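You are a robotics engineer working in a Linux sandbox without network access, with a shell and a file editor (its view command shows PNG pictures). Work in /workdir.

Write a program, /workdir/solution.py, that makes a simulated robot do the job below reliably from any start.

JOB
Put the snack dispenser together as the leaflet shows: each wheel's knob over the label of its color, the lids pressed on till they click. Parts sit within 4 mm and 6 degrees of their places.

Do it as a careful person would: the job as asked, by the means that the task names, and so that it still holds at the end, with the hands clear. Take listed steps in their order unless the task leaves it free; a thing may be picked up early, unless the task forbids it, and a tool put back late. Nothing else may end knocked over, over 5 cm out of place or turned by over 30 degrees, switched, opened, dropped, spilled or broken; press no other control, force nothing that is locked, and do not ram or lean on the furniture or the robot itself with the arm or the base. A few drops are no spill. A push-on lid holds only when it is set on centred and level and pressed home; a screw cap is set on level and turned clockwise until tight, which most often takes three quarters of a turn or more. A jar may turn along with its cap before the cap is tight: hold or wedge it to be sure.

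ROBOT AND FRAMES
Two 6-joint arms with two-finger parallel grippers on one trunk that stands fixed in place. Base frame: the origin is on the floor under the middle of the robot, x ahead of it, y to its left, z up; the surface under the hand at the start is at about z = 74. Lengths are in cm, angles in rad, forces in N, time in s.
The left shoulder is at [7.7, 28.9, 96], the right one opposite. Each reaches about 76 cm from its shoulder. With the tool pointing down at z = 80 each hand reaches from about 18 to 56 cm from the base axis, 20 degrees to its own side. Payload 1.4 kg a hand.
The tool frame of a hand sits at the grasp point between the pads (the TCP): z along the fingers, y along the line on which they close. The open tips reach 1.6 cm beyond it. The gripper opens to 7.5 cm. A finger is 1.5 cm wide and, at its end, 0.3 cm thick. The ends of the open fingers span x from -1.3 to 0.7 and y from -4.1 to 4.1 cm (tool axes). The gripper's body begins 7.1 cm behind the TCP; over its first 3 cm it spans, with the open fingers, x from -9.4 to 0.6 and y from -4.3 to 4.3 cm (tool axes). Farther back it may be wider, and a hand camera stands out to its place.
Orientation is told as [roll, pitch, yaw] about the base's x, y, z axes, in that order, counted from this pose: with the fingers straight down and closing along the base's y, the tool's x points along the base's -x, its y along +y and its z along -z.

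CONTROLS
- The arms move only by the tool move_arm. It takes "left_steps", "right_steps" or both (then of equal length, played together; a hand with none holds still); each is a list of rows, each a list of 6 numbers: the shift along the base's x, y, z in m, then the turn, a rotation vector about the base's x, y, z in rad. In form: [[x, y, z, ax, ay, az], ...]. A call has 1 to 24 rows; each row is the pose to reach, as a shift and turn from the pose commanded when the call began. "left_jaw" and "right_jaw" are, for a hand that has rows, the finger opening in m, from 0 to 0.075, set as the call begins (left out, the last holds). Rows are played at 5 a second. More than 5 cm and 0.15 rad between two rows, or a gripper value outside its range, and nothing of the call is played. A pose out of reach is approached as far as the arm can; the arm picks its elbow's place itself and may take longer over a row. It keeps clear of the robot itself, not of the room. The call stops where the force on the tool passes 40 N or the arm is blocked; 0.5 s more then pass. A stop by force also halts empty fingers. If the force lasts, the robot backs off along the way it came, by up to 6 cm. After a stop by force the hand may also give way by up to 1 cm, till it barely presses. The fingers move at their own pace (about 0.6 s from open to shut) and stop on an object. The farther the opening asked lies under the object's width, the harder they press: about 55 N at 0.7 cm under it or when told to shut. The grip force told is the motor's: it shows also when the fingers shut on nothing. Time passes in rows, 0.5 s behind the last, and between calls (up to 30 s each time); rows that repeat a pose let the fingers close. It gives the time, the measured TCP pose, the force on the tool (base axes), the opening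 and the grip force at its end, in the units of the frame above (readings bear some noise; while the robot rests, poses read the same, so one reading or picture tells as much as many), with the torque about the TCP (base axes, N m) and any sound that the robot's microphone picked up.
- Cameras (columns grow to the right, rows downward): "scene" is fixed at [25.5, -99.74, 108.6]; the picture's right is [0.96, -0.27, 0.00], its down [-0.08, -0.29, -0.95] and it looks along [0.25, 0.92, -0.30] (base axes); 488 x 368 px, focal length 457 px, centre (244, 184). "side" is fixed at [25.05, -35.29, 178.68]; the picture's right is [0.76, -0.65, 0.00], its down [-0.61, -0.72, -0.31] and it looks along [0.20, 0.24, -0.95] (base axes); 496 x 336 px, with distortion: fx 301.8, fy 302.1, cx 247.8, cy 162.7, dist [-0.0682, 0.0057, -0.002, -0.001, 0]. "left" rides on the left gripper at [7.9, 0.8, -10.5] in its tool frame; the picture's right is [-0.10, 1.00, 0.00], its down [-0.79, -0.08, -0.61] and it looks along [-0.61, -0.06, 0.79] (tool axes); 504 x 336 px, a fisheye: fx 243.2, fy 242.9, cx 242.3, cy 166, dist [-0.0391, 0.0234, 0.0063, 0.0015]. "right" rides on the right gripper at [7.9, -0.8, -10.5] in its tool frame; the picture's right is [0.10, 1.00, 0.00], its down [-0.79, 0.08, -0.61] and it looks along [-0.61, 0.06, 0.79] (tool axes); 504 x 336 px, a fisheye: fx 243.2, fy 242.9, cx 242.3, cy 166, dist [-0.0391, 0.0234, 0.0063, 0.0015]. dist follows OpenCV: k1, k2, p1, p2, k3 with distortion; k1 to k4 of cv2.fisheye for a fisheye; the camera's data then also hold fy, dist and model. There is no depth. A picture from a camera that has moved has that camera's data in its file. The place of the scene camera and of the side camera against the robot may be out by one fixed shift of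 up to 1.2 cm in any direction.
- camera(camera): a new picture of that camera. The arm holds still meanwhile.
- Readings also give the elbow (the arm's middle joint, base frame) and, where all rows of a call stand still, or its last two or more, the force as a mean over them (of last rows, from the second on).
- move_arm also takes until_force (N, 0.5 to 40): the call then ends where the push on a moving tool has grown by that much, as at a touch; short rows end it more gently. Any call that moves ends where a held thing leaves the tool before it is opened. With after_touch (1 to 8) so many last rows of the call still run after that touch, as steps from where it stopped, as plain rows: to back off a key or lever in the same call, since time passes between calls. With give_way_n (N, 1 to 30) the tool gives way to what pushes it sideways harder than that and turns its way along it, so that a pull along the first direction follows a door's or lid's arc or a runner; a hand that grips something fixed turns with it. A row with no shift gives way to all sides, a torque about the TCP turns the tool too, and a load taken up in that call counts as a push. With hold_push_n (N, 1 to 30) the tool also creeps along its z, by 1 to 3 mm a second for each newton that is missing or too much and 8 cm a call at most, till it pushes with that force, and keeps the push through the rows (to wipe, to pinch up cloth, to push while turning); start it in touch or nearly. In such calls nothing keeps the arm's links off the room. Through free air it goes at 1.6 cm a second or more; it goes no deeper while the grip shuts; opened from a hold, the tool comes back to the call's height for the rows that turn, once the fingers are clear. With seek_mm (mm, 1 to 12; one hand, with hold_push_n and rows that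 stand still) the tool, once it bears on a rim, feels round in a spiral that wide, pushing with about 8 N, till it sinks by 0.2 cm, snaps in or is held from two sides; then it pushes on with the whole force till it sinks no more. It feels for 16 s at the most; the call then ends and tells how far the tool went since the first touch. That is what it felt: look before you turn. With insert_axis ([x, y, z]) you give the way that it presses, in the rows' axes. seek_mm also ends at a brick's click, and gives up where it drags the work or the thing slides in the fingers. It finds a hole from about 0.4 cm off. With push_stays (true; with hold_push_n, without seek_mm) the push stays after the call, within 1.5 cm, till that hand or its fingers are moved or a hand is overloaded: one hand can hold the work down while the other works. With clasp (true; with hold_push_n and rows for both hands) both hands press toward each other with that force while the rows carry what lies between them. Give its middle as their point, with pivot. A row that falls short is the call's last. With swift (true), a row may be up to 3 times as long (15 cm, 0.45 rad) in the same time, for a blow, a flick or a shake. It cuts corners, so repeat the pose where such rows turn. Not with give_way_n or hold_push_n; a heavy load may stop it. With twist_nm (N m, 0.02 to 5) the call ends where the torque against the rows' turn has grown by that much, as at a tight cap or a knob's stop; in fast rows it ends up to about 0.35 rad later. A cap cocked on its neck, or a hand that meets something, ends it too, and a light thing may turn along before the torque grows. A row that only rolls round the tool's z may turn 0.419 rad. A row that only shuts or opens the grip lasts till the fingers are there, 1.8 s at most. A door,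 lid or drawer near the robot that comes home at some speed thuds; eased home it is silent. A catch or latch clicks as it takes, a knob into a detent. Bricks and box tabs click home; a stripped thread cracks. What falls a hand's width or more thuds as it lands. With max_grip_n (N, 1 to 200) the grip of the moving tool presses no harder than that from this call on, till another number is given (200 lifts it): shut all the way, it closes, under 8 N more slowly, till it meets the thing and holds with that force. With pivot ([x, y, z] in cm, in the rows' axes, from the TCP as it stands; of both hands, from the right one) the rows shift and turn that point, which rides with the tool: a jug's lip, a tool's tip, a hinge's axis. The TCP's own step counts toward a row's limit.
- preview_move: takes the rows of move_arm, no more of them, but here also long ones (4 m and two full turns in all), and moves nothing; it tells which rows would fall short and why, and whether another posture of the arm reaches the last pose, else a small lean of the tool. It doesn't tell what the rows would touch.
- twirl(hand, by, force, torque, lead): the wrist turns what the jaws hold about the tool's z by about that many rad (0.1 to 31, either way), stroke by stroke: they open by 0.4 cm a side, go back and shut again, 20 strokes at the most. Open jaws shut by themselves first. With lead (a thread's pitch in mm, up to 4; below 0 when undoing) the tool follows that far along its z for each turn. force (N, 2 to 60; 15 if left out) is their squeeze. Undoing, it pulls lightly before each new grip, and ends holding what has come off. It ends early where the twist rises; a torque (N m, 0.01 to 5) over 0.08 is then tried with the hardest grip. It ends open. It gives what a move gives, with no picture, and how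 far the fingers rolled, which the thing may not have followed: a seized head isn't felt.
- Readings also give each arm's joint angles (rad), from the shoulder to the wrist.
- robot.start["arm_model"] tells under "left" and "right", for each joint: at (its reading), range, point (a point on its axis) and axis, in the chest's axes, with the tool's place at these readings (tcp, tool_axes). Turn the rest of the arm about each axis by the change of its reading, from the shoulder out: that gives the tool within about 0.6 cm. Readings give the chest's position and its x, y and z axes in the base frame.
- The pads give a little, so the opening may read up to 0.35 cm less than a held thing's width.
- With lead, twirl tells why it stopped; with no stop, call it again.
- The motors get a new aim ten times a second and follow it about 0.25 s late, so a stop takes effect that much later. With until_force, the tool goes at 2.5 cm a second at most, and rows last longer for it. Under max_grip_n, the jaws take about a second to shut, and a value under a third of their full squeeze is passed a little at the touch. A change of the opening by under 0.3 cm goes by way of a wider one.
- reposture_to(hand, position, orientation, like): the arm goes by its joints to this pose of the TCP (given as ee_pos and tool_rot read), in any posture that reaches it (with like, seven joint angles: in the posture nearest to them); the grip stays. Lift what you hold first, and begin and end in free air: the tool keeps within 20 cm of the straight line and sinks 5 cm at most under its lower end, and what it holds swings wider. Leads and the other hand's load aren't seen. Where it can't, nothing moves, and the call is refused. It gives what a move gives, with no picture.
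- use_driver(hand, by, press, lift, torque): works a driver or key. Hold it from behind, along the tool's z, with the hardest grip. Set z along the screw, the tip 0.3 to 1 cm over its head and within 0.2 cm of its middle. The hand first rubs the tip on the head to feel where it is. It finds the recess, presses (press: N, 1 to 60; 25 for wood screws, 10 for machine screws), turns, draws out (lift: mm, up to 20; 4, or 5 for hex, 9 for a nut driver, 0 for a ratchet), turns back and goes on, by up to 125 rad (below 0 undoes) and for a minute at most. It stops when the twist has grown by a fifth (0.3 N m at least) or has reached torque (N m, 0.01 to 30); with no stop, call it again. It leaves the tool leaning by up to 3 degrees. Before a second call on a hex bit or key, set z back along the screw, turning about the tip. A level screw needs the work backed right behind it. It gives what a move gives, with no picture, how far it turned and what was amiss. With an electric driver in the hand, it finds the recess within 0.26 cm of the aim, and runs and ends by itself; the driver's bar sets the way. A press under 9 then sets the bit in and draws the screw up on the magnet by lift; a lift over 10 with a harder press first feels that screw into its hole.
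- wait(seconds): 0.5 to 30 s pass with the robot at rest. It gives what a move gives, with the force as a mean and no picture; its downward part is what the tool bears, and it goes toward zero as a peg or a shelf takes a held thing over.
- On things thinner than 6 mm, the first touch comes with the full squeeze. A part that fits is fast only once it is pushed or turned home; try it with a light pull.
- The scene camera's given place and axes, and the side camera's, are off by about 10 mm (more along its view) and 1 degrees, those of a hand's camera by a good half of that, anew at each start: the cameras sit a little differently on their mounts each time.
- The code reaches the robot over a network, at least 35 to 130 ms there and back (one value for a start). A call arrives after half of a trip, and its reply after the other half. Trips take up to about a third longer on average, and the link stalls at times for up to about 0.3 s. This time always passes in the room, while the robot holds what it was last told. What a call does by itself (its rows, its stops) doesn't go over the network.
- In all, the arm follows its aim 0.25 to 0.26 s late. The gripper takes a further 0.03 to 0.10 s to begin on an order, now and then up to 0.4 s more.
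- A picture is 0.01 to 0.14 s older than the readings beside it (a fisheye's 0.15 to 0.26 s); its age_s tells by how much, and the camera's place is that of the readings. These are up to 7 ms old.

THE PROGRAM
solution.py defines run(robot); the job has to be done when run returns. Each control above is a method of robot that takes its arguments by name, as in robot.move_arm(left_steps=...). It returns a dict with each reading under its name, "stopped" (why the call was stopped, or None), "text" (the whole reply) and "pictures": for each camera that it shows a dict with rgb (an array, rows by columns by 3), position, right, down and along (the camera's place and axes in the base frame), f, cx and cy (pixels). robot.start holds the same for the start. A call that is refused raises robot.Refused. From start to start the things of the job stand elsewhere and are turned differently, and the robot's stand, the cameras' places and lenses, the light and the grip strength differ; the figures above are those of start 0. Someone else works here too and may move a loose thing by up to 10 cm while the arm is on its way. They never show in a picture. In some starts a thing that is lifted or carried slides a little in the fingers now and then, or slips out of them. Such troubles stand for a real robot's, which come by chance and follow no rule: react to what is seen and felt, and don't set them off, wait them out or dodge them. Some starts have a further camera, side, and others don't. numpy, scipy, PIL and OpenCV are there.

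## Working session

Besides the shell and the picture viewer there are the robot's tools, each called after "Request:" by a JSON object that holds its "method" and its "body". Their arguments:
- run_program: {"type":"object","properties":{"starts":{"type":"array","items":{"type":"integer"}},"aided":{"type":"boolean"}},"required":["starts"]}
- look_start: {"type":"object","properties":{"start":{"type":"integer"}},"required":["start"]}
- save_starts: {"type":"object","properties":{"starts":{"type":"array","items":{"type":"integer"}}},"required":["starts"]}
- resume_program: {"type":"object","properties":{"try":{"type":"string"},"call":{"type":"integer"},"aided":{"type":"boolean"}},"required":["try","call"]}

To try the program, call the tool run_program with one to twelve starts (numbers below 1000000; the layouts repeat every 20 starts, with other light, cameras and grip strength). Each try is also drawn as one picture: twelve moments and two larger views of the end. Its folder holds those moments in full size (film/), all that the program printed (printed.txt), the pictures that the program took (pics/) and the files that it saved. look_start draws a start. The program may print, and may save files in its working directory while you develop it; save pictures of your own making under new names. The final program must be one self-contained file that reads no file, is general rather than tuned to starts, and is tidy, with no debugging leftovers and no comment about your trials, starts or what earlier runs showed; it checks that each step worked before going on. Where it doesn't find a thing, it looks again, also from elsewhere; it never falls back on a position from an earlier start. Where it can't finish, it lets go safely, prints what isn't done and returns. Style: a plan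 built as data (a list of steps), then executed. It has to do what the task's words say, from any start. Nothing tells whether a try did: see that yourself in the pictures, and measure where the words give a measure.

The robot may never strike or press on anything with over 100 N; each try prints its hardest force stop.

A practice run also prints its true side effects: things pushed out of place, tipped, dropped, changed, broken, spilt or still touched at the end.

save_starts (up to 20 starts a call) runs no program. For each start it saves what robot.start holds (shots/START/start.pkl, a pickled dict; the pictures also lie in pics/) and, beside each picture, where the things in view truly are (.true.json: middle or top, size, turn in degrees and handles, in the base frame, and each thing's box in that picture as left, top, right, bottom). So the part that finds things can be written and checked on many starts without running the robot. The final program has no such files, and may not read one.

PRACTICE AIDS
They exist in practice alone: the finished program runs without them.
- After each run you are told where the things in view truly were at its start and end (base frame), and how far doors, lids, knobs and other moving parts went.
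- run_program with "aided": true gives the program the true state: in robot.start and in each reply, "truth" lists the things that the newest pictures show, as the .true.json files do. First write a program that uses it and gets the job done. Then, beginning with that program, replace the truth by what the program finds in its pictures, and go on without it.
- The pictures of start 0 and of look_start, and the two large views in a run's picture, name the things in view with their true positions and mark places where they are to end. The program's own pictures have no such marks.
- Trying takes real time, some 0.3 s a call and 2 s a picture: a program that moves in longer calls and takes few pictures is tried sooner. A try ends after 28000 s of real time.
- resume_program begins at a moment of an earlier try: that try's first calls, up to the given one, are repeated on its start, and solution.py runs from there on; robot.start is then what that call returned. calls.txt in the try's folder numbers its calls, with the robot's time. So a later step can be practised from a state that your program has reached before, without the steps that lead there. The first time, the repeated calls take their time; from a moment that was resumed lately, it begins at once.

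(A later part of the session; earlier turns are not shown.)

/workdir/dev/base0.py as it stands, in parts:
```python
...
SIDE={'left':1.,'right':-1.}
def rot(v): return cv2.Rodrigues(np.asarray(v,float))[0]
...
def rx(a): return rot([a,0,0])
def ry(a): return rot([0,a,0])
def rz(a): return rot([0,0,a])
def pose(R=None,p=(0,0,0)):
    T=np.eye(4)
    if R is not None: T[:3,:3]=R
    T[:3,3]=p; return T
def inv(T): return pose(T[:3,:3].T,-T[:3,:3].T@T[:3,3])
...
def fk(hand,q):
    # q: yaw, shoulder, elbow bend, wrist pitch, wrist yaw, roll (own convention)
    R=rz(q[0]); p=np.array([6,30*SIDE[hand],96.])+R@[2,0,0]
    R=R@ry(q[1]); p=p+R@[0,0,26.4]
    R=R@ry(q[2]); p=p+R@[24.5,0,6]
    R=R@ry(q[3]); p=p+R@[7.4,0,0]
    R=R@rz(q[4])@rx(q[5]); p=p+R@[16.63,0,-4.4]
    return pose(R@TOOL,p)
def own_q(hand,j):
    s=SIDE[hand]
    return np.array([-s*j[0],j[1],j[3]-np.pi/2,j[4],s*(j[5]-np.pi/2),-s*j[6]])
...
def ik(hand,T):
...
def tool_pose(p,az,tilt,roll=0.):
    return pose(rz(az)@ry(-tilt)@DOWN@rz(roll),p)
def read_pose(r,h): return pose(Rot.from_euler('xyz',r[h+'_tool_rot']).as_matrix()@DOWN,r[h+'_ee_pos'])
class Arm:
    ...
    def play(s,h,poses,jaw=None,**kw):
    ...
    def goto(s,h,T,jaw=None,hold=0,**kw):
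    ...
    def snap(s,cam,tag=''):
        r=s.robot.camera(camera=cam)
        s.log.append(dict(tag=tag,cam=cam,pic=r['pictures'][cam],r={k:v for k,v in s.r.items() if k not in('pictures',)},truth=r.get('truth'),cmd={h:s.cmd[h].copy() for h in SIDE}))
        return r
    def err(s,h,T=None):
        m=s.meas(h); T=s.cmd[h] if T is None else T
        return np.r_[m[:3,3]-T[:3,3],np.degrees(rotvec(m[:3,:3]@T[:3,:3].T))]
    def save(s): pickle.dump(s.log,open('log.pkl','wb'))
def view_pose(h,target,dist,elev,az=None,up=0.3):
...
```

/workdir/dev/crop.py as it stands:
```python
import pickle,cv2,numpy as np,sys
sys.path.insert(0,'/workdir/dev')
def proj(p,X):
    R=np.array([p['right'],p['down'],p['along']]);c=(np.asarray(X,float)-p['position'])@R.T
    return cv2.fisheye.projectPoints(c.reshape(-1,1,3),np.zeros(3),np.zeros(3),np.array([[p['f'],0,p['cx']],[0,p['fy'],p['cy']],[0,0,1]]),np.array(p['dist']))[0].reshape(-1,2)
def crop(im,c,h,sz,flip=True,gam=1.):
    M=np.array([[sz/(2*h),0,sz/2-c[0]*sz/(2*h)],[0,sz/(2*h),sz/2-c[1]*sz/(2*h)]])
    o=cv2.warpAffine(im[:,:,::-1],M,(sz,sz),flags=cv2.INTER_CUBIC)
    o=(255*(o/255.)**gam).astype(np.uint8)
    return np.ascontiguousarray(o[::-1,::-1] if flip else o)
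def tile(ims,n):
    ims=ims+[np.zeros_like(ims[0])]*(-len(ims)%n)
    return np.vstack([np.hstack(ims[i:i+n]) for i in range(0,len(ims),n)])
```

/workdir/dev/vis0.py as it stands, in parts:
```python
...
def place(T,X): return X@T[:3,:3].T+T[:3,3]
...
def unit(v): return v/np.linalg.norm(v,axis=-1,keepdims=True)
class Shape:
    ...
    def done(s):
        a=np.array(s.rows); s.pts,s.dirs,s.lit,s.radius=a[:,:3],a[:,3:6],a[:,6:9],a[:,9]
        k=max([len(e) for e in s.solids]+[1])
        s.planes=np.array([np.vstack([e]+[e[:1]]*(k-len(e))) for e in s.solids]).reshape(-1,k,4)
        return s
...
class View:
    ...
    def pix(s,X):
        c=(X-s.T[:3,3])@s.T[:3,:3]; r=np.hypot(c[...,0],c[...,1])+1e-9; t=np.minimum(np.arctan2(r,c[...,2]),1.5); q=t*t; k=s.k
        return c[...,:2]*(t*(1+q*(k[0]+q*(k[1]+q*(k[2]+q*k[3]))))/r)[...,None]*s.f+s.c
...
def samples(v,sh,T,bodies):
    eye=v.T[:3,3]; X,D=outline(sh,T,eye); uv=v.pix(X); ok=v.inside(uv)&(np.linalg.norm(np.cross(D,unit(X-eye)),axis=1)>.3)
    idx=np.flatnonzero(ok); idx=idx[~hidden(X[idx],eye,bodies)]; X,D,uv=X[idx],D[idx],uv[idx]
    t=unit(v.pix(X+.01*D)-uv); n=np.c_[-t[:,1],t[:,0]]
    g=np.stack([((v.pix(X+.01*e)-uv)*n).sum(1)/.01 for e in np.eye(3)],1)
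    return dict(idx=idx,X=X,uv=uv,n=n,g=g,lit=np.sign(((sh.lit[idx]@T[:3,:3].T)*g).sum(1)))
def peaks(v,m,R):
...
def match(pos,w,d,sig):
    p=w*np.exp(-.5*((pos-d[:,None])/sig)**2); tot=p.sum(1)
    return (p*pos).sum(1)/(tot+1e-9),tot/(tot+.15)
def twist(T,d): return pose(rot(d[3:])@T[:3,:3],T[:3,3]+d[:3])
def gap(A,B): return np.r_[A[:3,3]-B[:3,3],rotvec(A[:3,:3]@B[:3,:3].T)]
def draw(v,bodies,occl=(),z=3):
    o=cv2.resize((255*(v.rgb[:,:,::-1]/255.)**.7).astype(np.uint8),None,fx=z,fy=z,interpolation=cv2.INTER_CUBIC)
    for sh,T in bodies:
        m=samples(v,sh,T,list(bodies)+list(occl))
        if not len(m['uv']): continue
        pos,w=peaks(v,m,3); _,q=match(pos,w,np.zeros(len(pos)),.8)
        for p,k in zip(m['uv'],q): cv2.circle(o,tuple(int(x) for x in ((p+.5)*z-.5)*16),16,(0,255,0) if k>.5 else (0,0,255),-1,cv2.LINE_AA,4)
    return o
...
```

View /workdir/v/a.png

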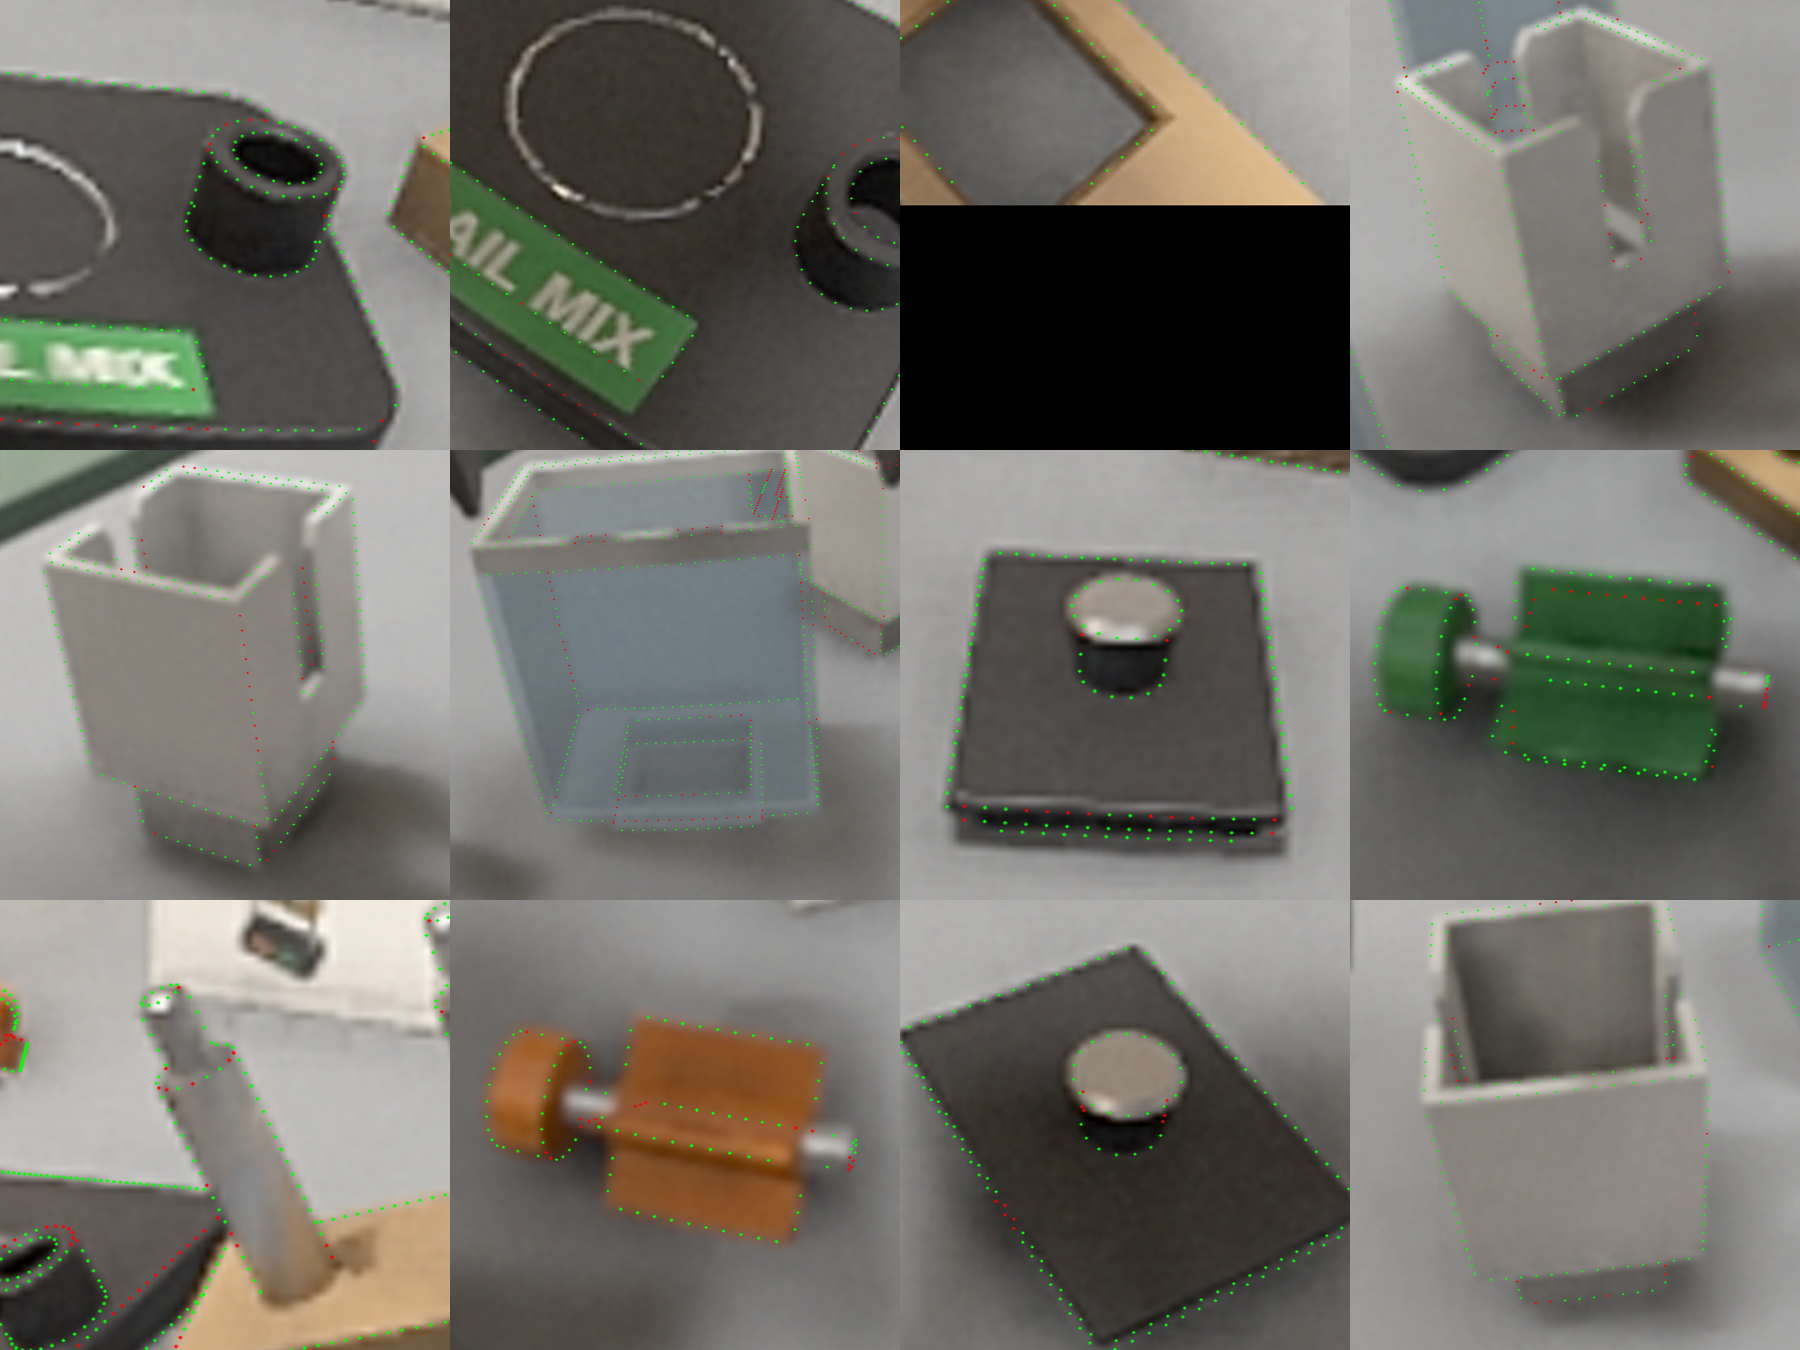

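```bash
cd /workdir/dev && python3 - <<'E'
import pickle
P=pickle.load(open('P.pkl','rb')); P['f_ly0']=-6.05; P['w_t']=.1
pickle.dump(P,open('P.pkl','wb'))
E
python3 ba.py 004_start5 004_start10 2>/dev/null| tail -1 | cut -c1-420
cat > am.py <<'E'
exec(open('/workdir/dev/vis0.py').read())
from scipy.optimize import least_squares
C=pickle.load(open('cams.pkl','rb'))
def chain(hand,q):
    R=rz(q[0]); o=np.array([6,30*SIDE[hand],96.]); A=[np.array([0,0,1.])]; Pt=[o]; p=o+R@[2,0,0]; A.append(R[:,1]); Pt.append(p)
    R=R@ry(q[1]); p=p+R@[0,0,26.4]; A.append(R[:,1]); Pt.append(p)
    R=R@ry(q[2]); p=p+R@[24.5,0,6]; A.append(R[:,1]); Pt.append(p)
    R=R@ry(q[3]); p=p+R@[7.4,0,0]; A.append(R[:,2]); Pt.append(p); R=R@rz(q[4]); A.append(R[:,0]); Pt.append(p)
    return np.array(A),np.array(Pt),R@rx(q[5])
def grav(hand,q):
    A,Pt,R=chain(hand,q); ms=[(1,1.4,(Pt[1]+Pt[2])/2),(2,1.0,(Pt[2]+Pt[3])/2),(3,.45,(Pt[3]+Pt[4])/2),(4,.4,Pt[4]),(5,.7,Pt[4]+R@[7,0,-.5])]
    return np.array([sum(m*np.cross(c-Pt[j],[0,0,-.0981])@A[j] for k,m,c in ms if k>=j) for j in range(6)])
if __name__=='__main__':
 for run in ['004_start5','004_start10']:
  L=pickle.load(open(f'../runs/{run}/log.pkl','rb'))
  for h in SIDE:
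    D=[]
    for i,l in enumerate(L):
        if (run,i) in C and l['cam']==h:
            q=own_q(h,l['r'][h+'_joint angles']); D.append((i,q,C[(run,i)],grav(h,q),inv(read_pose(l['r'],h))@View(l['pic']).read))
    M=D[0][4]
    def res(x,mode):
        out=[]
        for i,q,T,g,_ in D:
            dq=x[:6].copy()
            if mode>0: dq=dq+x[12:18]*g
            if mode>1: dq=dq+x[18:24]*np.tanh(g/.1)
            out.append(gap(T,fk(h,q+dq)@M@pose(rot(x[9:12]),x[6:9]))*[1,1,1,30,30,30])
        return np.r_[np.ravel(out),x[6:9]*.1,x[9:12]*5,x[12:]*.5]
    for mode in(0,1,2):
        r=least_squares(res,np.zeros(24),args=(mode,),loss='soft_l1',f_scale=.1); e=r.fun[:6*len(D)].reshape(-1,6)
        print(run,h,len(D),mode,'rms',np.sqrt((e**2).mean(0))*[1,1,1,1.9,1.9,1.9],'off',np.degrees(r.x[:6]),'mount',r.x[6:9],np.degrees(r.x[9:12]),'\n     ',np.degrees(r.x[12:])) if mode else print(run,h,'rms0',np.sqrt((e**2).mean(0))*[1,1,1,1.9,1.9,1.9])
    if run=='004_start5' and h=='left':
        Mm=M@pose(rot(r.x[9:12]),r.x[6:9])
        for i,q,T,g,_ in D[:24]:
            qq=ik(h,T@inv(Mm))
            if qq is not None: print(i,q,np.degrees(qq-q),g)
E
python3 am.py
```

```text
{'f_z0': 0.18, 'b_z0': 0.06, 'b_bev': -0.04, 'k_z0': 0.13, 'c_zb': 0.01, 'n_zb': 0.08, 'f_h': 1.68, 'f_r': 1.6, 'f_sx': 10.8, 'f_sy': 0.01, 'f_R': 1.54, 'f_ri': 1.02, 'f_lx0': 0.66, 'f_lx1': 8.73, 'f_ly0': -6.0, 'f_ly1': -3.52, 'f_hx': 12.94, 'f_hy': 6.42, 'f_top': 3.8, 'f_bev': 0.03, 'b_hx': 12.46, 'b_hy': 2.78, 'b_r': 0.91, 'b_hr': 0.62, 'b_sx': 10.8, 'b_qx': 4.7, 'b_qa': 2.25, 'b_qb': 1.85, 'b_h': 1.6, 'l_r': 0.98
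004_start5 left rms0 [0.22 0.24 0.19 0.56 0.3  0.17]
004_start5 left 40 1 rms [0.21 0.24 0.17 0.54 0.28 0.17] off [-0.95  1.22 -3.15  1.35  2.81  2.7 ] mount [ 0.35  0.19 -0.04] [ 0.56 -0.3  -0.36] 
      [-0.   -0.03  0.47  0.1  -0.44  7.16  0.    0.    0.    0.    0.    0.  ]
004_start5 left 40 2 rms [0.21 0.24 0.17 0.54 0.27 0.18] off [-0.94  1.23 -3.35  1.33  2.8   2.71] mount [ 0.35  0.2  -0.05] [ 0.56 -0.3  -0.36] 
      [-0.   -0.03  0.51  0.06 -5.29  0.11  0.   -0.   -0.    0.02  0.83  1.08]
6 [-0.68  0.58 -0.12  0.77  0.   -0.02] [-0.95  1.22 -1.3   2.02  3.07  3.09] [ 0.    9.99  5.4   0.45 -0.    0.  ]
7 [-0.95  0.36  0.24  0.57  0.45 -0.79] [-0.85  1.48 -0.88  1.12  3.24  3.34] [ 0.    8.21  5.28  0.53 -0.17 -0.  ]
8 [-0.39  0.31  0.31  0.53 -0.44  0.76] [-0.71  1.37 -1.03  1.22  3.07  2.83] [ 0.    7.84  5.27  0.55  0.17 -0.  ]
9 [-0.7   1.   -0.9   1.37  0.13 -0.93] [-0.9   1.82 -2.6   2.39  2.82  2.97] [ 0.   12.23  5.15  0.13 -0.04  0.  ]
10 [-0.64  0.92 -0.75  1.31 -0.13  0.91] [-0.56  2.73 -4.01  3.24  3.07  3.03] [ 0.   11.87  5.18  0.12  0.03  0.  ]
11 [-0.95  0.97 -0.82  1.31 -0.   -0.01] [-0.64  2.59 -3.44  3.06  3.46  2.98] [ 0.   12.12  5.17  0.12  0.    0.  ]
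12 [-0.96  0.32  0.26  0.65  0.   -0.02] [-0.45  1.59 -1.09  1.74  3.39  3.26] [ 0.    7.85  5.23  0.45 -0.    0.  ]
13 [-1.31  0.14  0.52  0.54  0.48 -0.87] [-0.4   1.88 -0.4   0.5   3.36  3.78] [ 0.    6.28  5.1   0.48 -0.18 -0.  ]
14 [-0.59  0.08  0.58  0.52 -0.47  0.84] [-0.73  1.6  -0.89  1.11  3.53  3.02] [ 0.    5.83  5.12  0.51  0.18 -0.  ]
15 [-1.    0.64 -0.28  1.11  0.13 -0.95] [-0.83  1.38 -1.09  1.45  3.4   2.93] [ 0.   10.17  5.15  0.12 -0.04  0.  ]
16 [-0.9   0.59 -0.18  1.07 -0.13  0.93] [-0.53  2.   -2.08  2.12  3.64  3.3 ] [0.   9.78 5.13 0.12 0.04 0.  ]
17 [-0.1   0.62 -0.21  0.81  0.   -0.01] [-1.06  1.   -1.28  2.14  2.62  2.47] [ 0.   10.36  5.44  0.45 -0.    0.  ]
18 [-0.31  0.42  0.16  0.56  0.43 -0.72] [-1.35  1.34 -1.17  1.81  2.77  2.34] [ 0.    8.8   5.34  0.57 -0.16 -0.  ]
19 [ 0.1   0.38  0.23  0.53 -0.41  0.69] [-0.99  1.06 -0.82  1.26  2.63  2.33] [0.   8.41 5.33 0.58 0.16 0.  ]
20 [-0.1   1.03 -0.96  1.39  0.13 -0.9 ] [-1.19  1.21 -1.7   1.89  2.18  2.43] [ 0.   12.35  5.13  0.13 -0.04  0.  ]
21 [-0.09  0.93 -0.75  1.3  -0.13  0.89] [-0.95  2.35 -3.81  3.12  2.76  2.52] [ 0.   11.91  5.18  0.12  0.03  0.  ]
22 [-0.28  0.85 -0.6   0.99  0.01 -0.01] [-0.97  1.65 -2.15  2.44  2.57  2.81] [ 0.   11.81  5.51  0.44 -0.   -0.  ]
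23 [-0.5   0.61 -0.12  0.66  0.43 -0.74] [-1.12  1.62 -1.64  1.92  2.87  2.84] [ 0.   10.28  5.47  0.55 -0.16 -0.  ]
24 [-0.04  0.56 -0.04  0.61 -0.42  0.72] [-0.9   1.47 -1.57  1.88  2.86  2.52] [0.   9.91 5.44 0.57 0.16 0.  ]
25 [-0.03  0.67 -0.3   1.1   0.   -0.01] [-1.33  0.81 -1.22  1.87  2.35  2.44] [ 0.   10.35  5.16  0.12  0.    0.  ]
26 [-0.02  0.21  0.38  0.64  0.   -0.02] [-1.41  0.8  -0.71  1.59  2.63  2.18] [0.   6.98 5.2  0.44 0.   0.  ]
27 [-0.29  0.02  0.63  0.5   0.45 -0.78] [-1.35  1.21 -0.82  1.55  2.51  2.24] [ 0.    5.38  5.18  0.54 -0.17  0.  ]
28 [ 0.24 -0.02  0.68  0.48 -0.43  0.75] [-1.33  0.81 -0.09  0.53  2.6   1.96] [0.   5.01 5.19 0.56 0.17 0.  ]
29 [-0.01  0.44  0.05  0.97  0.12 -0.89] [-1.51  0.6  -0.7   1.52  2.38  2.04] [ 0.    8.64  5.06  0.14 -0.03  0.  ]
004_start5 right rms0 [0.32 0.34 0.21 0.25 0.22 0.18]
004_start5 right 26 1 rms [0.24 0.37 0.19 0.23 0.21 0.21] off [ 0.01  0.9  -5.11  2.7  -0.71 -0.76] mount [0.06 0.14 0.89] [0.21 0.15 0.08] 
      [ 0.   -0.04  0.8  -0.25 -2.05 -4.04  0.    0.    0.    0.    0.    0.  ]
004_start5 right 26 2 rms [0.24 0.37 0.19 0.21 0.22 0.21] off [ 0.04  0.89 -5.09  2.69 -0.79 -0.74] mount [0.06 0.12 0.9 ] [0.3  0.15 0.09] 
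      [-0.   -0.05  0.79 -0.26  4.11 -0.06 -0.    0.   -0.    0.   -1.23 -0.59]
004_start10 left rms0 [0.1  0.07 0.12 0.39 0.24 0.34]
004_start10 left 25 1 rms [0.09 0.06 0.11 0.33 0.18 0.31] off [ 0.32 -0.42 -0.16 -0.36 -0.9   2.23] mount [-0.23  0.53 -0.46] [ 0.04 -0.06  0.04] 
      [ 0.    0.01  0.16  0.43  0.15 16.84  0.    0.    0.    0.    0.    0.  ]
004_start10 left 25 2 rms [0.09 0.05 0.12 0.33 0.19 0.29] off [ 0.31 -0.38 -0.25 -0.28 -0.91  2.24] mount [-0.23  0.52 -0.43] [-0.07 -0.03  0.06] 
      [ 0.    0.01  0.16  0.26 -2.83  0.18 -0.    0.    0.    0.1   0.66  2.3 ]
004_start10 right rms0 [0.3  0.35 0.19 0.22 0.35 0.28]
004_start10 right 26 1 rms [0.23 0.36 0.15 0.21 0.28 0.28] off [-0.29  1.15 -5.81  2.84 -0.78  0.28] mount [-0.28 -0.41  1.05] [-0.46 -0.01  0.09] 
      [  0.    -0.04   0.85   0.01  -0.25 -10.88   0.     0.     0.     0.     0.     0.  ]
004_start10 right 26 2 rms [0.23 0.36 0.15 0.21 0.27 0.28] off [-0.28  1.18 -5.94  2.85 -0.77  0.26] mount [-0.29 -0.42  1.05] [-0.44 -0.03  0.07] 
      [-0.   -0.04  0.87  0.21  1.15 -0.16  0.    0.    0.   -0.1  -0.27 -1.46]
```

```bash
cd /workdir/dev && cat > am2.py <<'E'
__name__='x'; exec(open('/workdir/dev/am.py').read())
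for run in ['004_start5','004_start10']:
  L=pickle.load(open(f'../runs/{run}/log.pkl','rb'))
  for h in SIDE:
    D=[]
    for i,l in enumerate(L):
        if (run,i) in C and l['cam']==h:
            q=own_q(h,l['r'][h+'_joint angles']); qp=own_q(h,L[i-1]['r'][h+'_joint angles']); D.append((i,q,C[(run,i)],grav(h,q),inv(fk(h,q))@View(l['pic']).read,np.sign(q-qp)))
    Ms=np.array([gap(d[4],D[0][4]) for d in D]); M=twist(D[0][4],Ms.mean(0)); print(run,h,'M sd',Ms.std(0)*[1,1,1,57,57,57],M[:3,3])
    def res(x,mode):
        out=[]; B=pose(None,[6,30*SIDE[h],92])
        for i,q,T,g,_,sg in D:
            dq=x[:6].copy(); E=np.eye(4)
            if 'g' in mode: dq=dq+x[12:18]*g*[1,.1,.1,1,1,1]
            if 's' in mode: dq=dq+x[18:24]*sg
            if 'k' in mode: dq=dq+x[30:36]*q
            if 'c' in mode: dq=dq+x[36:42]*np.sin(q)+x[42:48]*np.cos(q)
            if 'b' in mode: E=B@pose(rot(x[27:30]),x[24:27])@inv(B)
            out.append(gap(T,E@fk(h,q+dq)@M@pose(rot(x[9:12]),x[6:9]))*[1,1,1,30,30,30])
        return np.r_[np.ravel(out),x[6:9]*.1,x[9:12]*5,x[:6]*.5,x[12:24]*.5,x[24:27]*.02,x[27:]*.5]
    for mode in('g','gs','gk','gb','gbk','gbs','gc'):
        r=least_squares(res,np.zeros(48),args=(mode,),loss='soft_l1',f_scale=.1); e=r.fun[:6*len(D)].reshape(-1,6); x=r.x
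        print('  ',mode,'rms',np.median(abs(e),0)*1.48*[1,1,1,1.9,1.9,1.9],*(('\n     off',np.degrees(x[:6]),'mount',x[6:9],np.degrees(x[9:12]),'g',np.degrees(x[12:18]),'\n      base',x[24:27],np.degrees(x[27:30]),'k',np.degrees(x[30:36])) if mode=='gbk' else ()))
E
python3 am2.py
```

```text
004_start5 left M sd [0.03 0.03 0.03 0.08 0.08 0.08] [  7.94   0.74 -10.45]
   g rms [0.19 0.21 0.13 0.69 0.29 0.21]
   gs rms [0.2  0.2  0.12 0.53 0.27 0.17]
   gk rms [0.15 0.18 0.1  0.65 0.27 0.22]
   gb rms [0.05 0.06 0.06 0.14 0.12 0.17]
   gbk rms [0.05 0.05 0.06 0.12 0.13 0.12] 
     off [-0.34  0.55 -1.1   1.95  2.51  2.92] mount [ 0.34  0.04 -0.13] [ 0.56 -0.36 -0.37] g [-0.    1.01  1.71  0.32 -0.39  1.35] 
      base [ 0.61 -0.46 -0.33] [-0.17 -1.39 -0.34] k [ 0.05 -0.45 -0.03 -0.24 -0.66 -0.09]
   gbs rms [0.04 0.06 0.05 0.12 0.13 0.11]
   gc rms [0.11 0.13 0.1  0.6  0.29 0.21]
004_start5 right M sd [0.02 0.03 0.03 0.06 0.05 0.07] [  7.93  -0.79 -10.52]
   g rms [0.18 0.37 0.15 0.23 0.26 0.17]
   gs rms [0.22 0.39 0.15 0.2  0.22 0.19]
   gk rms [0.22 0.28 0.2  0.24 0.22 0.28]
   gb rms [0.06 0.05 0.06 0.08 0.1  0.14]
   gbk rms [0.06 0.04 0.06 0.06 0.09 0.15] 
     off [ 0.1  -0.31  0.8   2.15 -0.63 -0.41] mount [0.23 0.03 0.29] [0.24 0.16 0.03] g [-0.    0.98 -0.95  0.85  4.7   6.13] 
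      base [ 1.1   0.07 -0.27] [ 0.18 -0.8   0.1 ] k [ 0.06 -0.49 -0.09 -0.01  1.44 -0.03]
   gbs rms [0.07 0.05 0.06 0.08 0.1  0.15]
   gc rms [0.2  0.27 0.2  0.24 0.23 0.25]
004_start10 left M sd [0.04 0.03 0.02 0.06 0.05 0.08] [  7.91   0.79 -10.44]
   g rms [0.08 0.04 0.08 0.3  0.16 0.39]
   gs rms [0.1  0.03 0.1  0.29 0.19 0.28]
   gk rms [0.06 0.04 0.08 0.29 0.17 0.2 ]
   gb rms [0.09 0.05 0.05 0.12 0.16 0.28]
   gbk rms [0.08 0.04 0.05 0.12 0.12 0.17] 
     off [ 0.21  1.02 -1.06  0.77 -1.35  2.12] mount [-0.28  0.46 -0.38] [-0.02 -0.14  0.01] g [ 0.   -0.79  2.84 -0.19 -4.93  7.16] 
      base [ 0.07  0.05 -0.1 ] [-0.   -1.22  0.21] k [ 0.13  0.63 -0.16 -0.76 -2.71 -0.2 ]
   gbs rms [0.09 0.06 0.07 0.12 0.16 0.23]
   gc rms [0.07 0.04 0.08 0.26 0.16 0.19]
004_start10 right M sd [0.03 0.04 0.02 0.05 0.1  0.05] [  7.89  -0.77 -10.51]
   g rms [0.18 0.47 0.16 0.23 0.27 0.22]
   gs rms [0.19 0.44 0.16 0.3  0.24 0.24]
   gk rms [0.13 0.27 0.15 0.26 0.24 0.3 ]
   gb rms [0.14 0.08 0.1  0.14 0.3  0.22]
   gbk rms [0.16 0.06 0.11 0.12 0.28 0.15] 
     off [ 0.12  1.22  0.19  1.38 -0.48  0.74] mount [-0.16 -0.45  0.65] [-0.43 -0.02  0.05] g [ 0.   -0.54  1.19  0.36  2.82 -6.76] 
      base [0.87 0.03 0.35] [-0.06 -0.59  0.12] k [-0.26 -0.23 -0.6  -0.4   0.66 -0.11]
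   gbs rms [0.12 0.08 0.1  0.11 0.32 0.15]
   gc rms [0.11 0.26 0.14 0.22 0.17 0.3 ]
```

```bash
cd /workdir/dev && cat > ex3.py <<'E'
def run(robot):
    A=Arm(robot); D=np.radians; out=open('out.txt','w')
    things=robot.start['truth']; A.log.append(dict(tag='truth',truth=things))
    A.goto('right',tool_pose([35,-30,100],0.5,D(30)))
    A.goto('left',tool_pose([42,14,92],-.4,D(10),0),hold=2)
    for roll in (0,-1.1,.9):
        A.goto('left',tool_pose([42,14,92],-.4,D(10),roll),hold=2)
        T=view_pose('right',(42,14,100),32,D(5),az=1.0,up=0.1); A.goto('right',T,hold=2); A.snap('right','hand'); A.snap('left','hand')
    A.goto('right',tool_pose([35,-30,100],0.5,D(30)))
    T0=tool_pose([48,10,92],-.4,D(30)); A.goto('left',T0,hold=2)
    print('start',A.err('left'),file=out)
    for ax in range(3):
        for d in [.05,.1,.15,.2,.3,.4,.3,.2,.1,0,-.1,-.2,-.3,0]:
            T=T0.copy(); T[ax,3]+=d; A.play('left',[T]*2); print(ax,d,A.err('left',T0),A.r['left_contact_force'],file=out)
    for k in range(3):
        r=robot.wait(seconds=1.); A.r=r; print('wait',A.err('left',T0),A.r['left_contact_force'],file=out)
    out.close(); A.save()
E
cat base0.py ex3.py > ../solution.py
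```

```text
(no output)
```

Request:
{"method": "run_program", "body": {"starts": [5], "aided": true}}

```text
start 5: the program ran to its end; ended at 71 s after 61 calls; force stops 0; side effects: none; picture: runs/005_start5/film.png
truly, at the start (base frame, cm): dispenser foot middle [46.0, -1.0, 75.9], turned -87.0 degrees; bridge board middle [32.3, -5.9, 74.8], turned -93.0 degrees; steel leg middle [48.9, -20.6, 79.6], turned -61.0 degrees; chute middle [55.7, 25.6, 78.4], turned 147.0 degrees; orange paddle wheel middle [61.6, 15.1, 75.6], turned 139.0 degrees; clear canister middle [43.8, 29.7, 79.6], turned 112.0 degrees; steel leg middle [52.3, -26.7, 79.6], turned -61.0 degrees; chute middle [34.6, 38.8, 78.4], turned -166.0 degrees; green paddle wheel middle [31.5, 13.4, 75.9], turned 126.0 degrees; clear canister middle [66.9, 32.5, 79.6], turned 11.0 degrees; canister lid middle [35.6, -26.1, 75.3], turned 43.0 degrees; canister lid middle [38.6, -42.7, 75.3], turned 23.0 degrees; packing block middle [50.6, -23.7, 75.3], turned -61.0 degrees
truly, at the end (base frame, cm): dispenser foot middle [46.0, -1.0, 75.9], turned -87.0 degrees; bridge board middle [32.3, -5.9, 74.8], turned -93.0 degrees; steel leg middle [48.9, -20.6, 79.6], turned -61.0 degrees; chute middle [55.7, 25.6, 78.4], turned 147.0 degrees; orange paddle wheel middle [61.6, 15.1, 75.6], turned 139.0 degrees; clear canister middle [43.8, 29.7, 79.6], turned 112.0 degrees; steel leg middle [52.3, -26.7, 79.6], turned -61.0 degrees; chute middle [34.6, 38.8, 78.4], turned -166.0 degrees; green paddle wheel middle [31.5, 13.4, 75.9], turned 126.0 degrees; clear canister middle [66.9, 32.5, 79.6], turned 11.0 degrees; canister lid middle [35.6, -26.1, 75.3], turned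 43.0 degrees; canister lid middle [38.6, -42.7, 75.3], turned 23.0 degrees; packing block middle [50.6, -23.7, 75.3], turned -61.0 degrees; leaflet middle [73.8, -12.9, 87.3], turned -99.0 degrees
```

```bash
cd /workdir; cut -c1-75 runs/005_start5/out.txt; cd dev; cat > t3.py <<'E'
exec(open('/workdir/dev/vis0.py').read()); exec(open('/workdir/dev/crop.py').read())
L=pickle.load(open('../runs/005_start5/log.pkl','rb')); ims=[]
# calibration found before
cal={'left':(np.radians([-0.34,0.55,-1.1,1.95,2.51,2.92]),[.61,-.46,-.33],np.radians([-.17,-1.39,-.34]),[.34,.04,-.13],np.radians([.56,-.36,-.37])),'right':(np.radians([.1,.2,.3,2.5,-.63,-.41]),[1.1,.07,-.27],np.radians([.18,-.8,.1]),[.23,.03,.29],np.radians([.24,.16,.03]))}
def true(h,r):
    c=cal[h]; B=pose(None,[6,30*SIDE[h],92]); return B@pose(rot(c[2]),c[1])@inv(B)@fk(h,own_q(h,r[h+'_joint angles'])+c[0])
for i in (1,3,5):
    l=L[i]; v=View(l['pic']); M=inv(read_pose(l['r'],'right'))@v.read; v.T=true('right',l['r'])@M@pose(rot(cal['right'][4]),cal['right'][3]); T=true('left',l['r'])
    o=cv2.resize((255*(v.rgb[:,:,::-1]/255.)**.5).astype(np.uint8),None,fx=4,fy=4,interpolation=cv2.INTER_CUBIC)
    for x in range(-12,13,2):
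        for z in range(-26,3,2):
            p=v.pix(place(T,np.array([[x,0,z] if i!=3 else [0,x,z]],float)))[0]; cv2.circle(o,tuple(int(a) for a in p*4),3 if x*z else 5,(0,255,255) if x%10 and z%10 else (0,0,255),-1)
    c=v.pix(place(T,np.array([[0,0,-11.]])))[0]; ims.append(crop(o[:,:,::-1],c*4,130*4,650))
cv2.imwrite('../v/a.png',tile(ims,3))
E
python3 t3.py
```

```text
start [-0.09  0.08  0.04  0.17  0.15 -0.4 ]
0 0.05 [-0.09  0.08  0.04  0.17  0.15 -0.4 ] [-2.1, 0.5, 0.8]
0 0.1 [-0.01  0.07 -0.04  0.22  0.26 -0.46] [-3.5, 2.1, -0.5]
0 0.15 [ 0.    0.07 -0.03  0.17  0.15 -0.4 ] [-3.9, 1.3, -0.5]
0 0.2 [ 0.07  0.07  0.    0.17  0.15 -0.4 ] [-3.3, 2.2, 0.1]
0 0.3 [ 0.23  0.05  0.06  0.08 -0.06 -0.34] [-4.4, 0.9, -0.2]
0 0.4 [ 0.29  0.    0.07  0.08 -0.06 -0.34] [-3.9, 1.9, -0.9]
0 0.3 [ 0.27  0.02  0.06  0.08 -0.06 -0.34] [0.2, -1.0, 1.7]
0 0.2 [ 0.21 -0.06  0.06  0.08 -0.06 -0.46] [1.9, -1.5, 0.3]
0 0.1 [ 0.09 -0.01 -0.09  0.22  0.26 -0.4 ] [2.8, -1.2, -0.8]
0 0 [ 0.06 -0.04 -0.09  0.22  0.26 -0.4 ] [3.8, -1.1, 0.2]
0 -0.1 [-0.11  0.02 -0.14  0.26  0.36 -0.4 ] [4.7, -1.7, -0.1]
0 -0.2 [-0.21 -0.02 -0.09  0.26  0.36 -0.4 ] [4.3, -1.4, 0.6]
0 -0.3 [-0.32 -0.02 -0.14  0.29  0.41 -0.4 ] [4.9, -0.9, 0.0]
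0 0 [-0.06 -0.02  0.08  0.08  0.06 -0.32] [-3.7, 2.6, -0.4]
1 0.05 [-0.03  0.05  0.08  0.13  0.05 -0.17] [-1.4, -0.2, 1.3]
1 0.1 [-0.03  0.05  0.08  0.13  0.05 -0.17] [-1.5, 1.1, 0.8]
1 0.15 [-0.03  0.05  0.08  0.13  0.05 -0.17] [-1.8, 0.7, 0.7]
1 0.2 [-0.14  0.2  -0.12  0.26  0.36 -0.23] [-0.1, -0.4, -0.7]
1 0.3 [-0.13  0.27 -0.14  0.26  0.36 -0.11] [1.3, -1.8, -0.3]
1 0.4 [-0.11  0.36 -0.16  0.28  0.41 -0.06] [4.1, -2.9, -0.1]
1 0.3 [-0.1   0.3  -0.12  0.26  0.36 -0.06] [-1.3, 1.0, -1.7]
1 0.2 [-0.07  0.19 -0.04  0.17  0.15 -0.11] [3.0, -2.5, -0.1]
1 0.1 [-0.11  0.13 -0.05  0.17  0.15 -0.23] [-1.2, 0.9, -0.5]
1 0 [-0.16  0.   -0.04  0.17  0.15 -0.34] [-2.8, 0.4, -0.9]
1 -0.1 [-0.03 -0.09  0.02  0.08 -0.06 -0.46] [-3.7, 3.1, -1.1]
1 -0.2 [ 0.   -0.23  0.11  0.06 -0.11 -0.4 ] [-4.3, 2.5, -0.8]
1 -0.3 [-0.01 -0.34  0.1   0.06 -0.11 -0.4 ] [-0.2, 0.1, 0.4]
1 0 [ 0.08 -0.1   0.06  0.06 -0.11 -0.23] [1.3, -0.6, 1.0]
2 0.05 [ 0.08 -0.09  0.07  0.06 -0.11 -0.23] [-0.7, 0.3, -0.7]
2 0.1 [ 0.08 -0.09  0.07  0.06 -0.11 -0.23] [-1.5, 0.2, 0.4]
2 0.15 [ 0.09  0.07  0.1   0.08 -0.06 -0.06] [3.1, -1.6, 1.0]
2 0.2 [ 0.01  0.03  0.05  0.13  0.05 -0.06] [0.1, -0.9, -2.2]
2 0.3 [ 0.03  0.02  0.08  0.13  0.05 -0.06] [-0.3, 1.1, -1.7]
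2 0.4 [ 0.08 -0.02  0.21  0.04 -0.04 -0.03] [-0.2, 0.5, -2.1]
2 0.3 [ 0.07 -0.02  0.21  0.04 -0.04 -0.03] [3.9, -1.2, 0.7]
2 0.2 [ 0.04  0.04  0.14  0.13  0.05 -0.06] [1.7, -0.9, 1.2]
2 0.1 [-0.03  0.02  0.05  0.17  0.15 -0.11] [2.5, -1.2, 1.3]
2 0 [-0.09  0.05 -0.12  0.19  0.2  -0.11] [3.1, -1.2, 0.5]
2 -0.1 [-0.06  0.06 -0.16  0.17  0.15 -0.  ] [2.8, -1.3, -0.3]
2 -0.2 [-0.08  0.05 -0.24  0.17  0.15 -0.11] [4.7, -1.8, 1.3]
2 -0.3 [-0.08  0.05 -0.26  0.17  0.15 -0.11] [2.4, -1.3, 0.5]
2 0 [ 0.01  0.06 -0.1   0.13  0.05 -0.  ] [-1.4, 0.7, -2.3]
wait [ 0.02  0.06 -0.09  0.13  0.05 -0.  ] [-0.3, 0.8, -2.0]
wait [ 0.03  0.06 -0.08  0.08 -0.06  0.  ] [-1.0, 0.9, -2.0]
wait [ 0.04  0.06 -0.06  0.08 -0.06  0.  ] [0.0, 0.2, -1.7]
```

View /workdir/v/a.png

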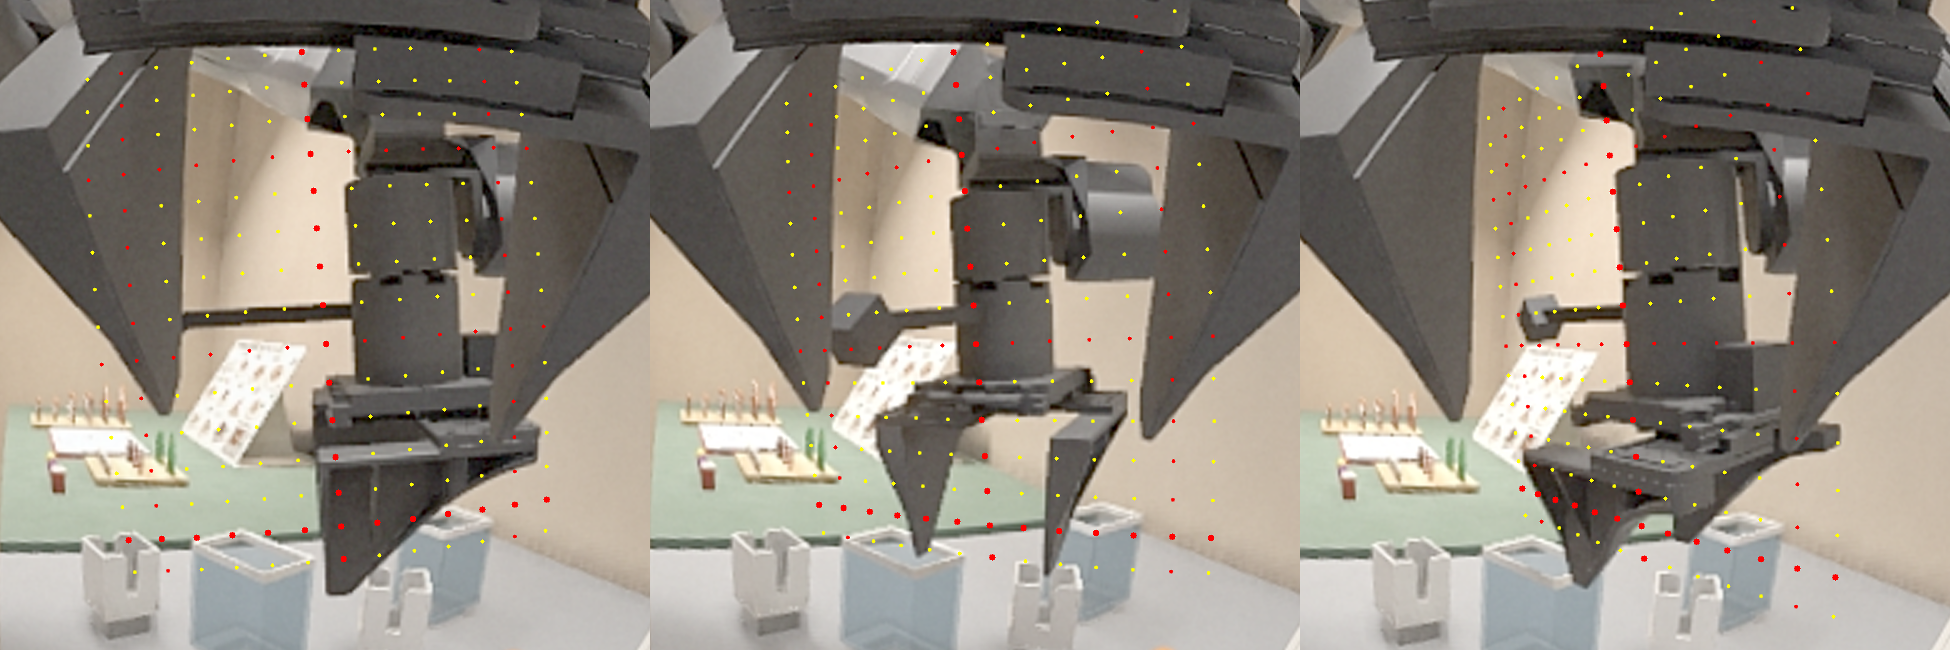

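```bash
cd /workdir/dev && cat > fing.py <<'E'
exec(open('/workdir/dev/vis0.py').read()); exec(open('/workdir/dev/crop.py').read())
def M0(h):
    s=SIDE[h]; a=unit(np.array([-.6106,-.0598*s,.7897])); r=unit(np.array([-.0975*s,.9952,0])); r=unit(r-a*(r@a)); return pose(np.c_[r,np.cross(a,r),a],(7.91,.78*s,-10.43 if s>0 else -10.51))
G=[]
for run in ['004_start5','004_start10']:
    L=pickle.load(open(f'../runs/{run}/log.pkl','rb'))
    for h in SIDE: G.append((h,[(l['pic'],l['r'][h+'_width']) for l in L[1:] if l['cam']==h and l['tag']=='jaw' and l['r'][h+'_width']>1]))
for s in range(20):
    if s in (5,10): continue
    d=pickle.load(open(f'../shots/{s}/start.pkl','rb'))
    for h in SIDE: G.append((h,[(d['pictures'][h],d[h+'_width'])]))
G=[(h,[(View(p),w) for p,w in g]) for h,g in G]
IN=np.array([(-.7,0,1.5),(-1.9,0,0),(-3.6,0,-1.7),(-6,0,-3.4)]); OUT=np.array([(.55,.35,1.4),(.6,.8,0),(.6,1.3,-1.3),(.6,2.1,-2.7),(.6,2.8,-4.)]); TIP=np.array([(.5,.05,1.6),(.5,.28,1.6)])
def shape(x,w):
    s=Shape(); X=x.reshape(-1,3)
    for k in(-1,1):
        Y=(X+[0,w/2,0])*[1,k,1]
        for a,b,lit in [(i,i+1,(0,-k,0)) for i in range(3)]+[(i,i+1,(0,k,0)) for i in range(4,8)]+[(9,10,(0,0,1))]:
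            for t in ((.15,.38,.62,.85) if a<9 else (.3,.7)): s.rows.append(np.r_[Y[a]+t*(Y[b]-Y[a]),unit(Y[b]-Y[a]),lit,0])
    return s.done()
x0=np.r_[IN,OUT,TIP].ravel(); x=x0.copy(); sg=np.tile([.3,.3,.001],11); sg[1:12:3]=.1; sg[29]=sg[32]=.03
mt=[np.eye(4) for g in G]; I6=np.diag(1/np.array([.35]*3+[.007]*3)**2); N=33+6*len(G)
for it,(R,sig) in enumerate([(20,10),(20,8),(16,6),(12,4),(8,3),(6,2),(4,1.5),(4,1),(3,1),(3,.8),(3,.7),(3,.7)]):
    A=np.zeros((N,N)); b=np.zeros(N); st=[]
    for gi,(h,g) in enumerate(G):
        for v,w in g:
            v.T=M0(h)@mt[gi]; s=shape(x,w); m=samples(v,s,np.eye(4),[]); pos,wt=peaks(v,m,R); e,q=match(pos,wt,np.zeros(len(pos)),sig); q*=4
            J=np.zeros((len(e),N))
            for j in range(33):
                y=x.copy(); y[j]+=1e-4; J[:,j]=((shape(y,w).pts[m['idx']]-m['X'])*m['g']).sum(1)/1e-4
            J[:,33+6*gi:39+6*gi]=-np.c_[m['g']@M0(h)[:3,:3],np.cross(m['X']-v.T[:3,3],m['g'])@M0(h)[:3,:3]]
            A+=(J.T*q)@J/sig**2; b+=(J.T*q)@e/sig**2; st.append(((q*e*e).sum(),q.sum(),len(q)*4))
        s_=slice(33+6*gi,39+6*gi); A[s_,s_]+=I6; b[s_]-=I6@gap(mt[gi],np.eye(4))
    A[:33,:33]+=np.diag(1/sg**2); b[:33]-=(x-x0)/sg**2; d=np.linalg.solve(A,b); x+=d[:33]
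    mt=[twist(T,d[33+6*i:39+6*i]) for i,T in enumerate(mt)]; st=np.sum(st,0)
print(np.sqrt(st[0]/st[1]),st[1]/st[2]); print(x.reshape(-1,3).round(2).tolist()); a=np.array([gap(T,np.eye(4)) for T in mt])*[1,1,1,57,57,57]; print(a[:4]); print(a[::2].mean(0),a[1::2].mean(0),a.std(0))
ims=[]
for gi,k in((1,0),(1,3),(10,0)):
    h,g=G[gi]; v,w=g[k]; ims.append(crop(draw(v,[(shape(x,w),np.eye(4))],[],4)[:,:,::-1],(1000,850),600,600))
cv2.imwrite('../v/a.png',tile(ims,3))
E
time python3 fing.py
```

```text
0.1885079572094852 0.789540572083601
[[-0.47, 0.02, 1.5], [-1.75, 0.01, 0.0], [-3.27, 0.11, -1.7], [-4.9, 0.24, -3.4], [0.64, 0.25, 1.4], [0.64, 0.51, -0.0], [0.64, 0.74, -1.3], [0.65, 1.31, -2.7], [0.65, 1.86, -4.0], [0.52, 0.05, 1.6], [0.5, 0.27, 1.6]]
[[ 0.19  0.   -0.17  0.62  0.   -0.62]
 [ 0.21  0.1   0.21  0.29  0.2   0.  ]
 [-0.26  0.47 -0.57  0.15 -0.2   0.17]
 [-0.11 -0.39  0.6  -0.39 -0.18  0.15]]
[-0.1  -0.01  0.1   0.06  0.08  0.08] [ 0.14  0.    0.18 -0.04  0.14  0.06] [0.29 0.34 0.59 0.3  0.25 0.35]
real	0m18.577s
user	0m35.572s
sys	0m0.357s
```

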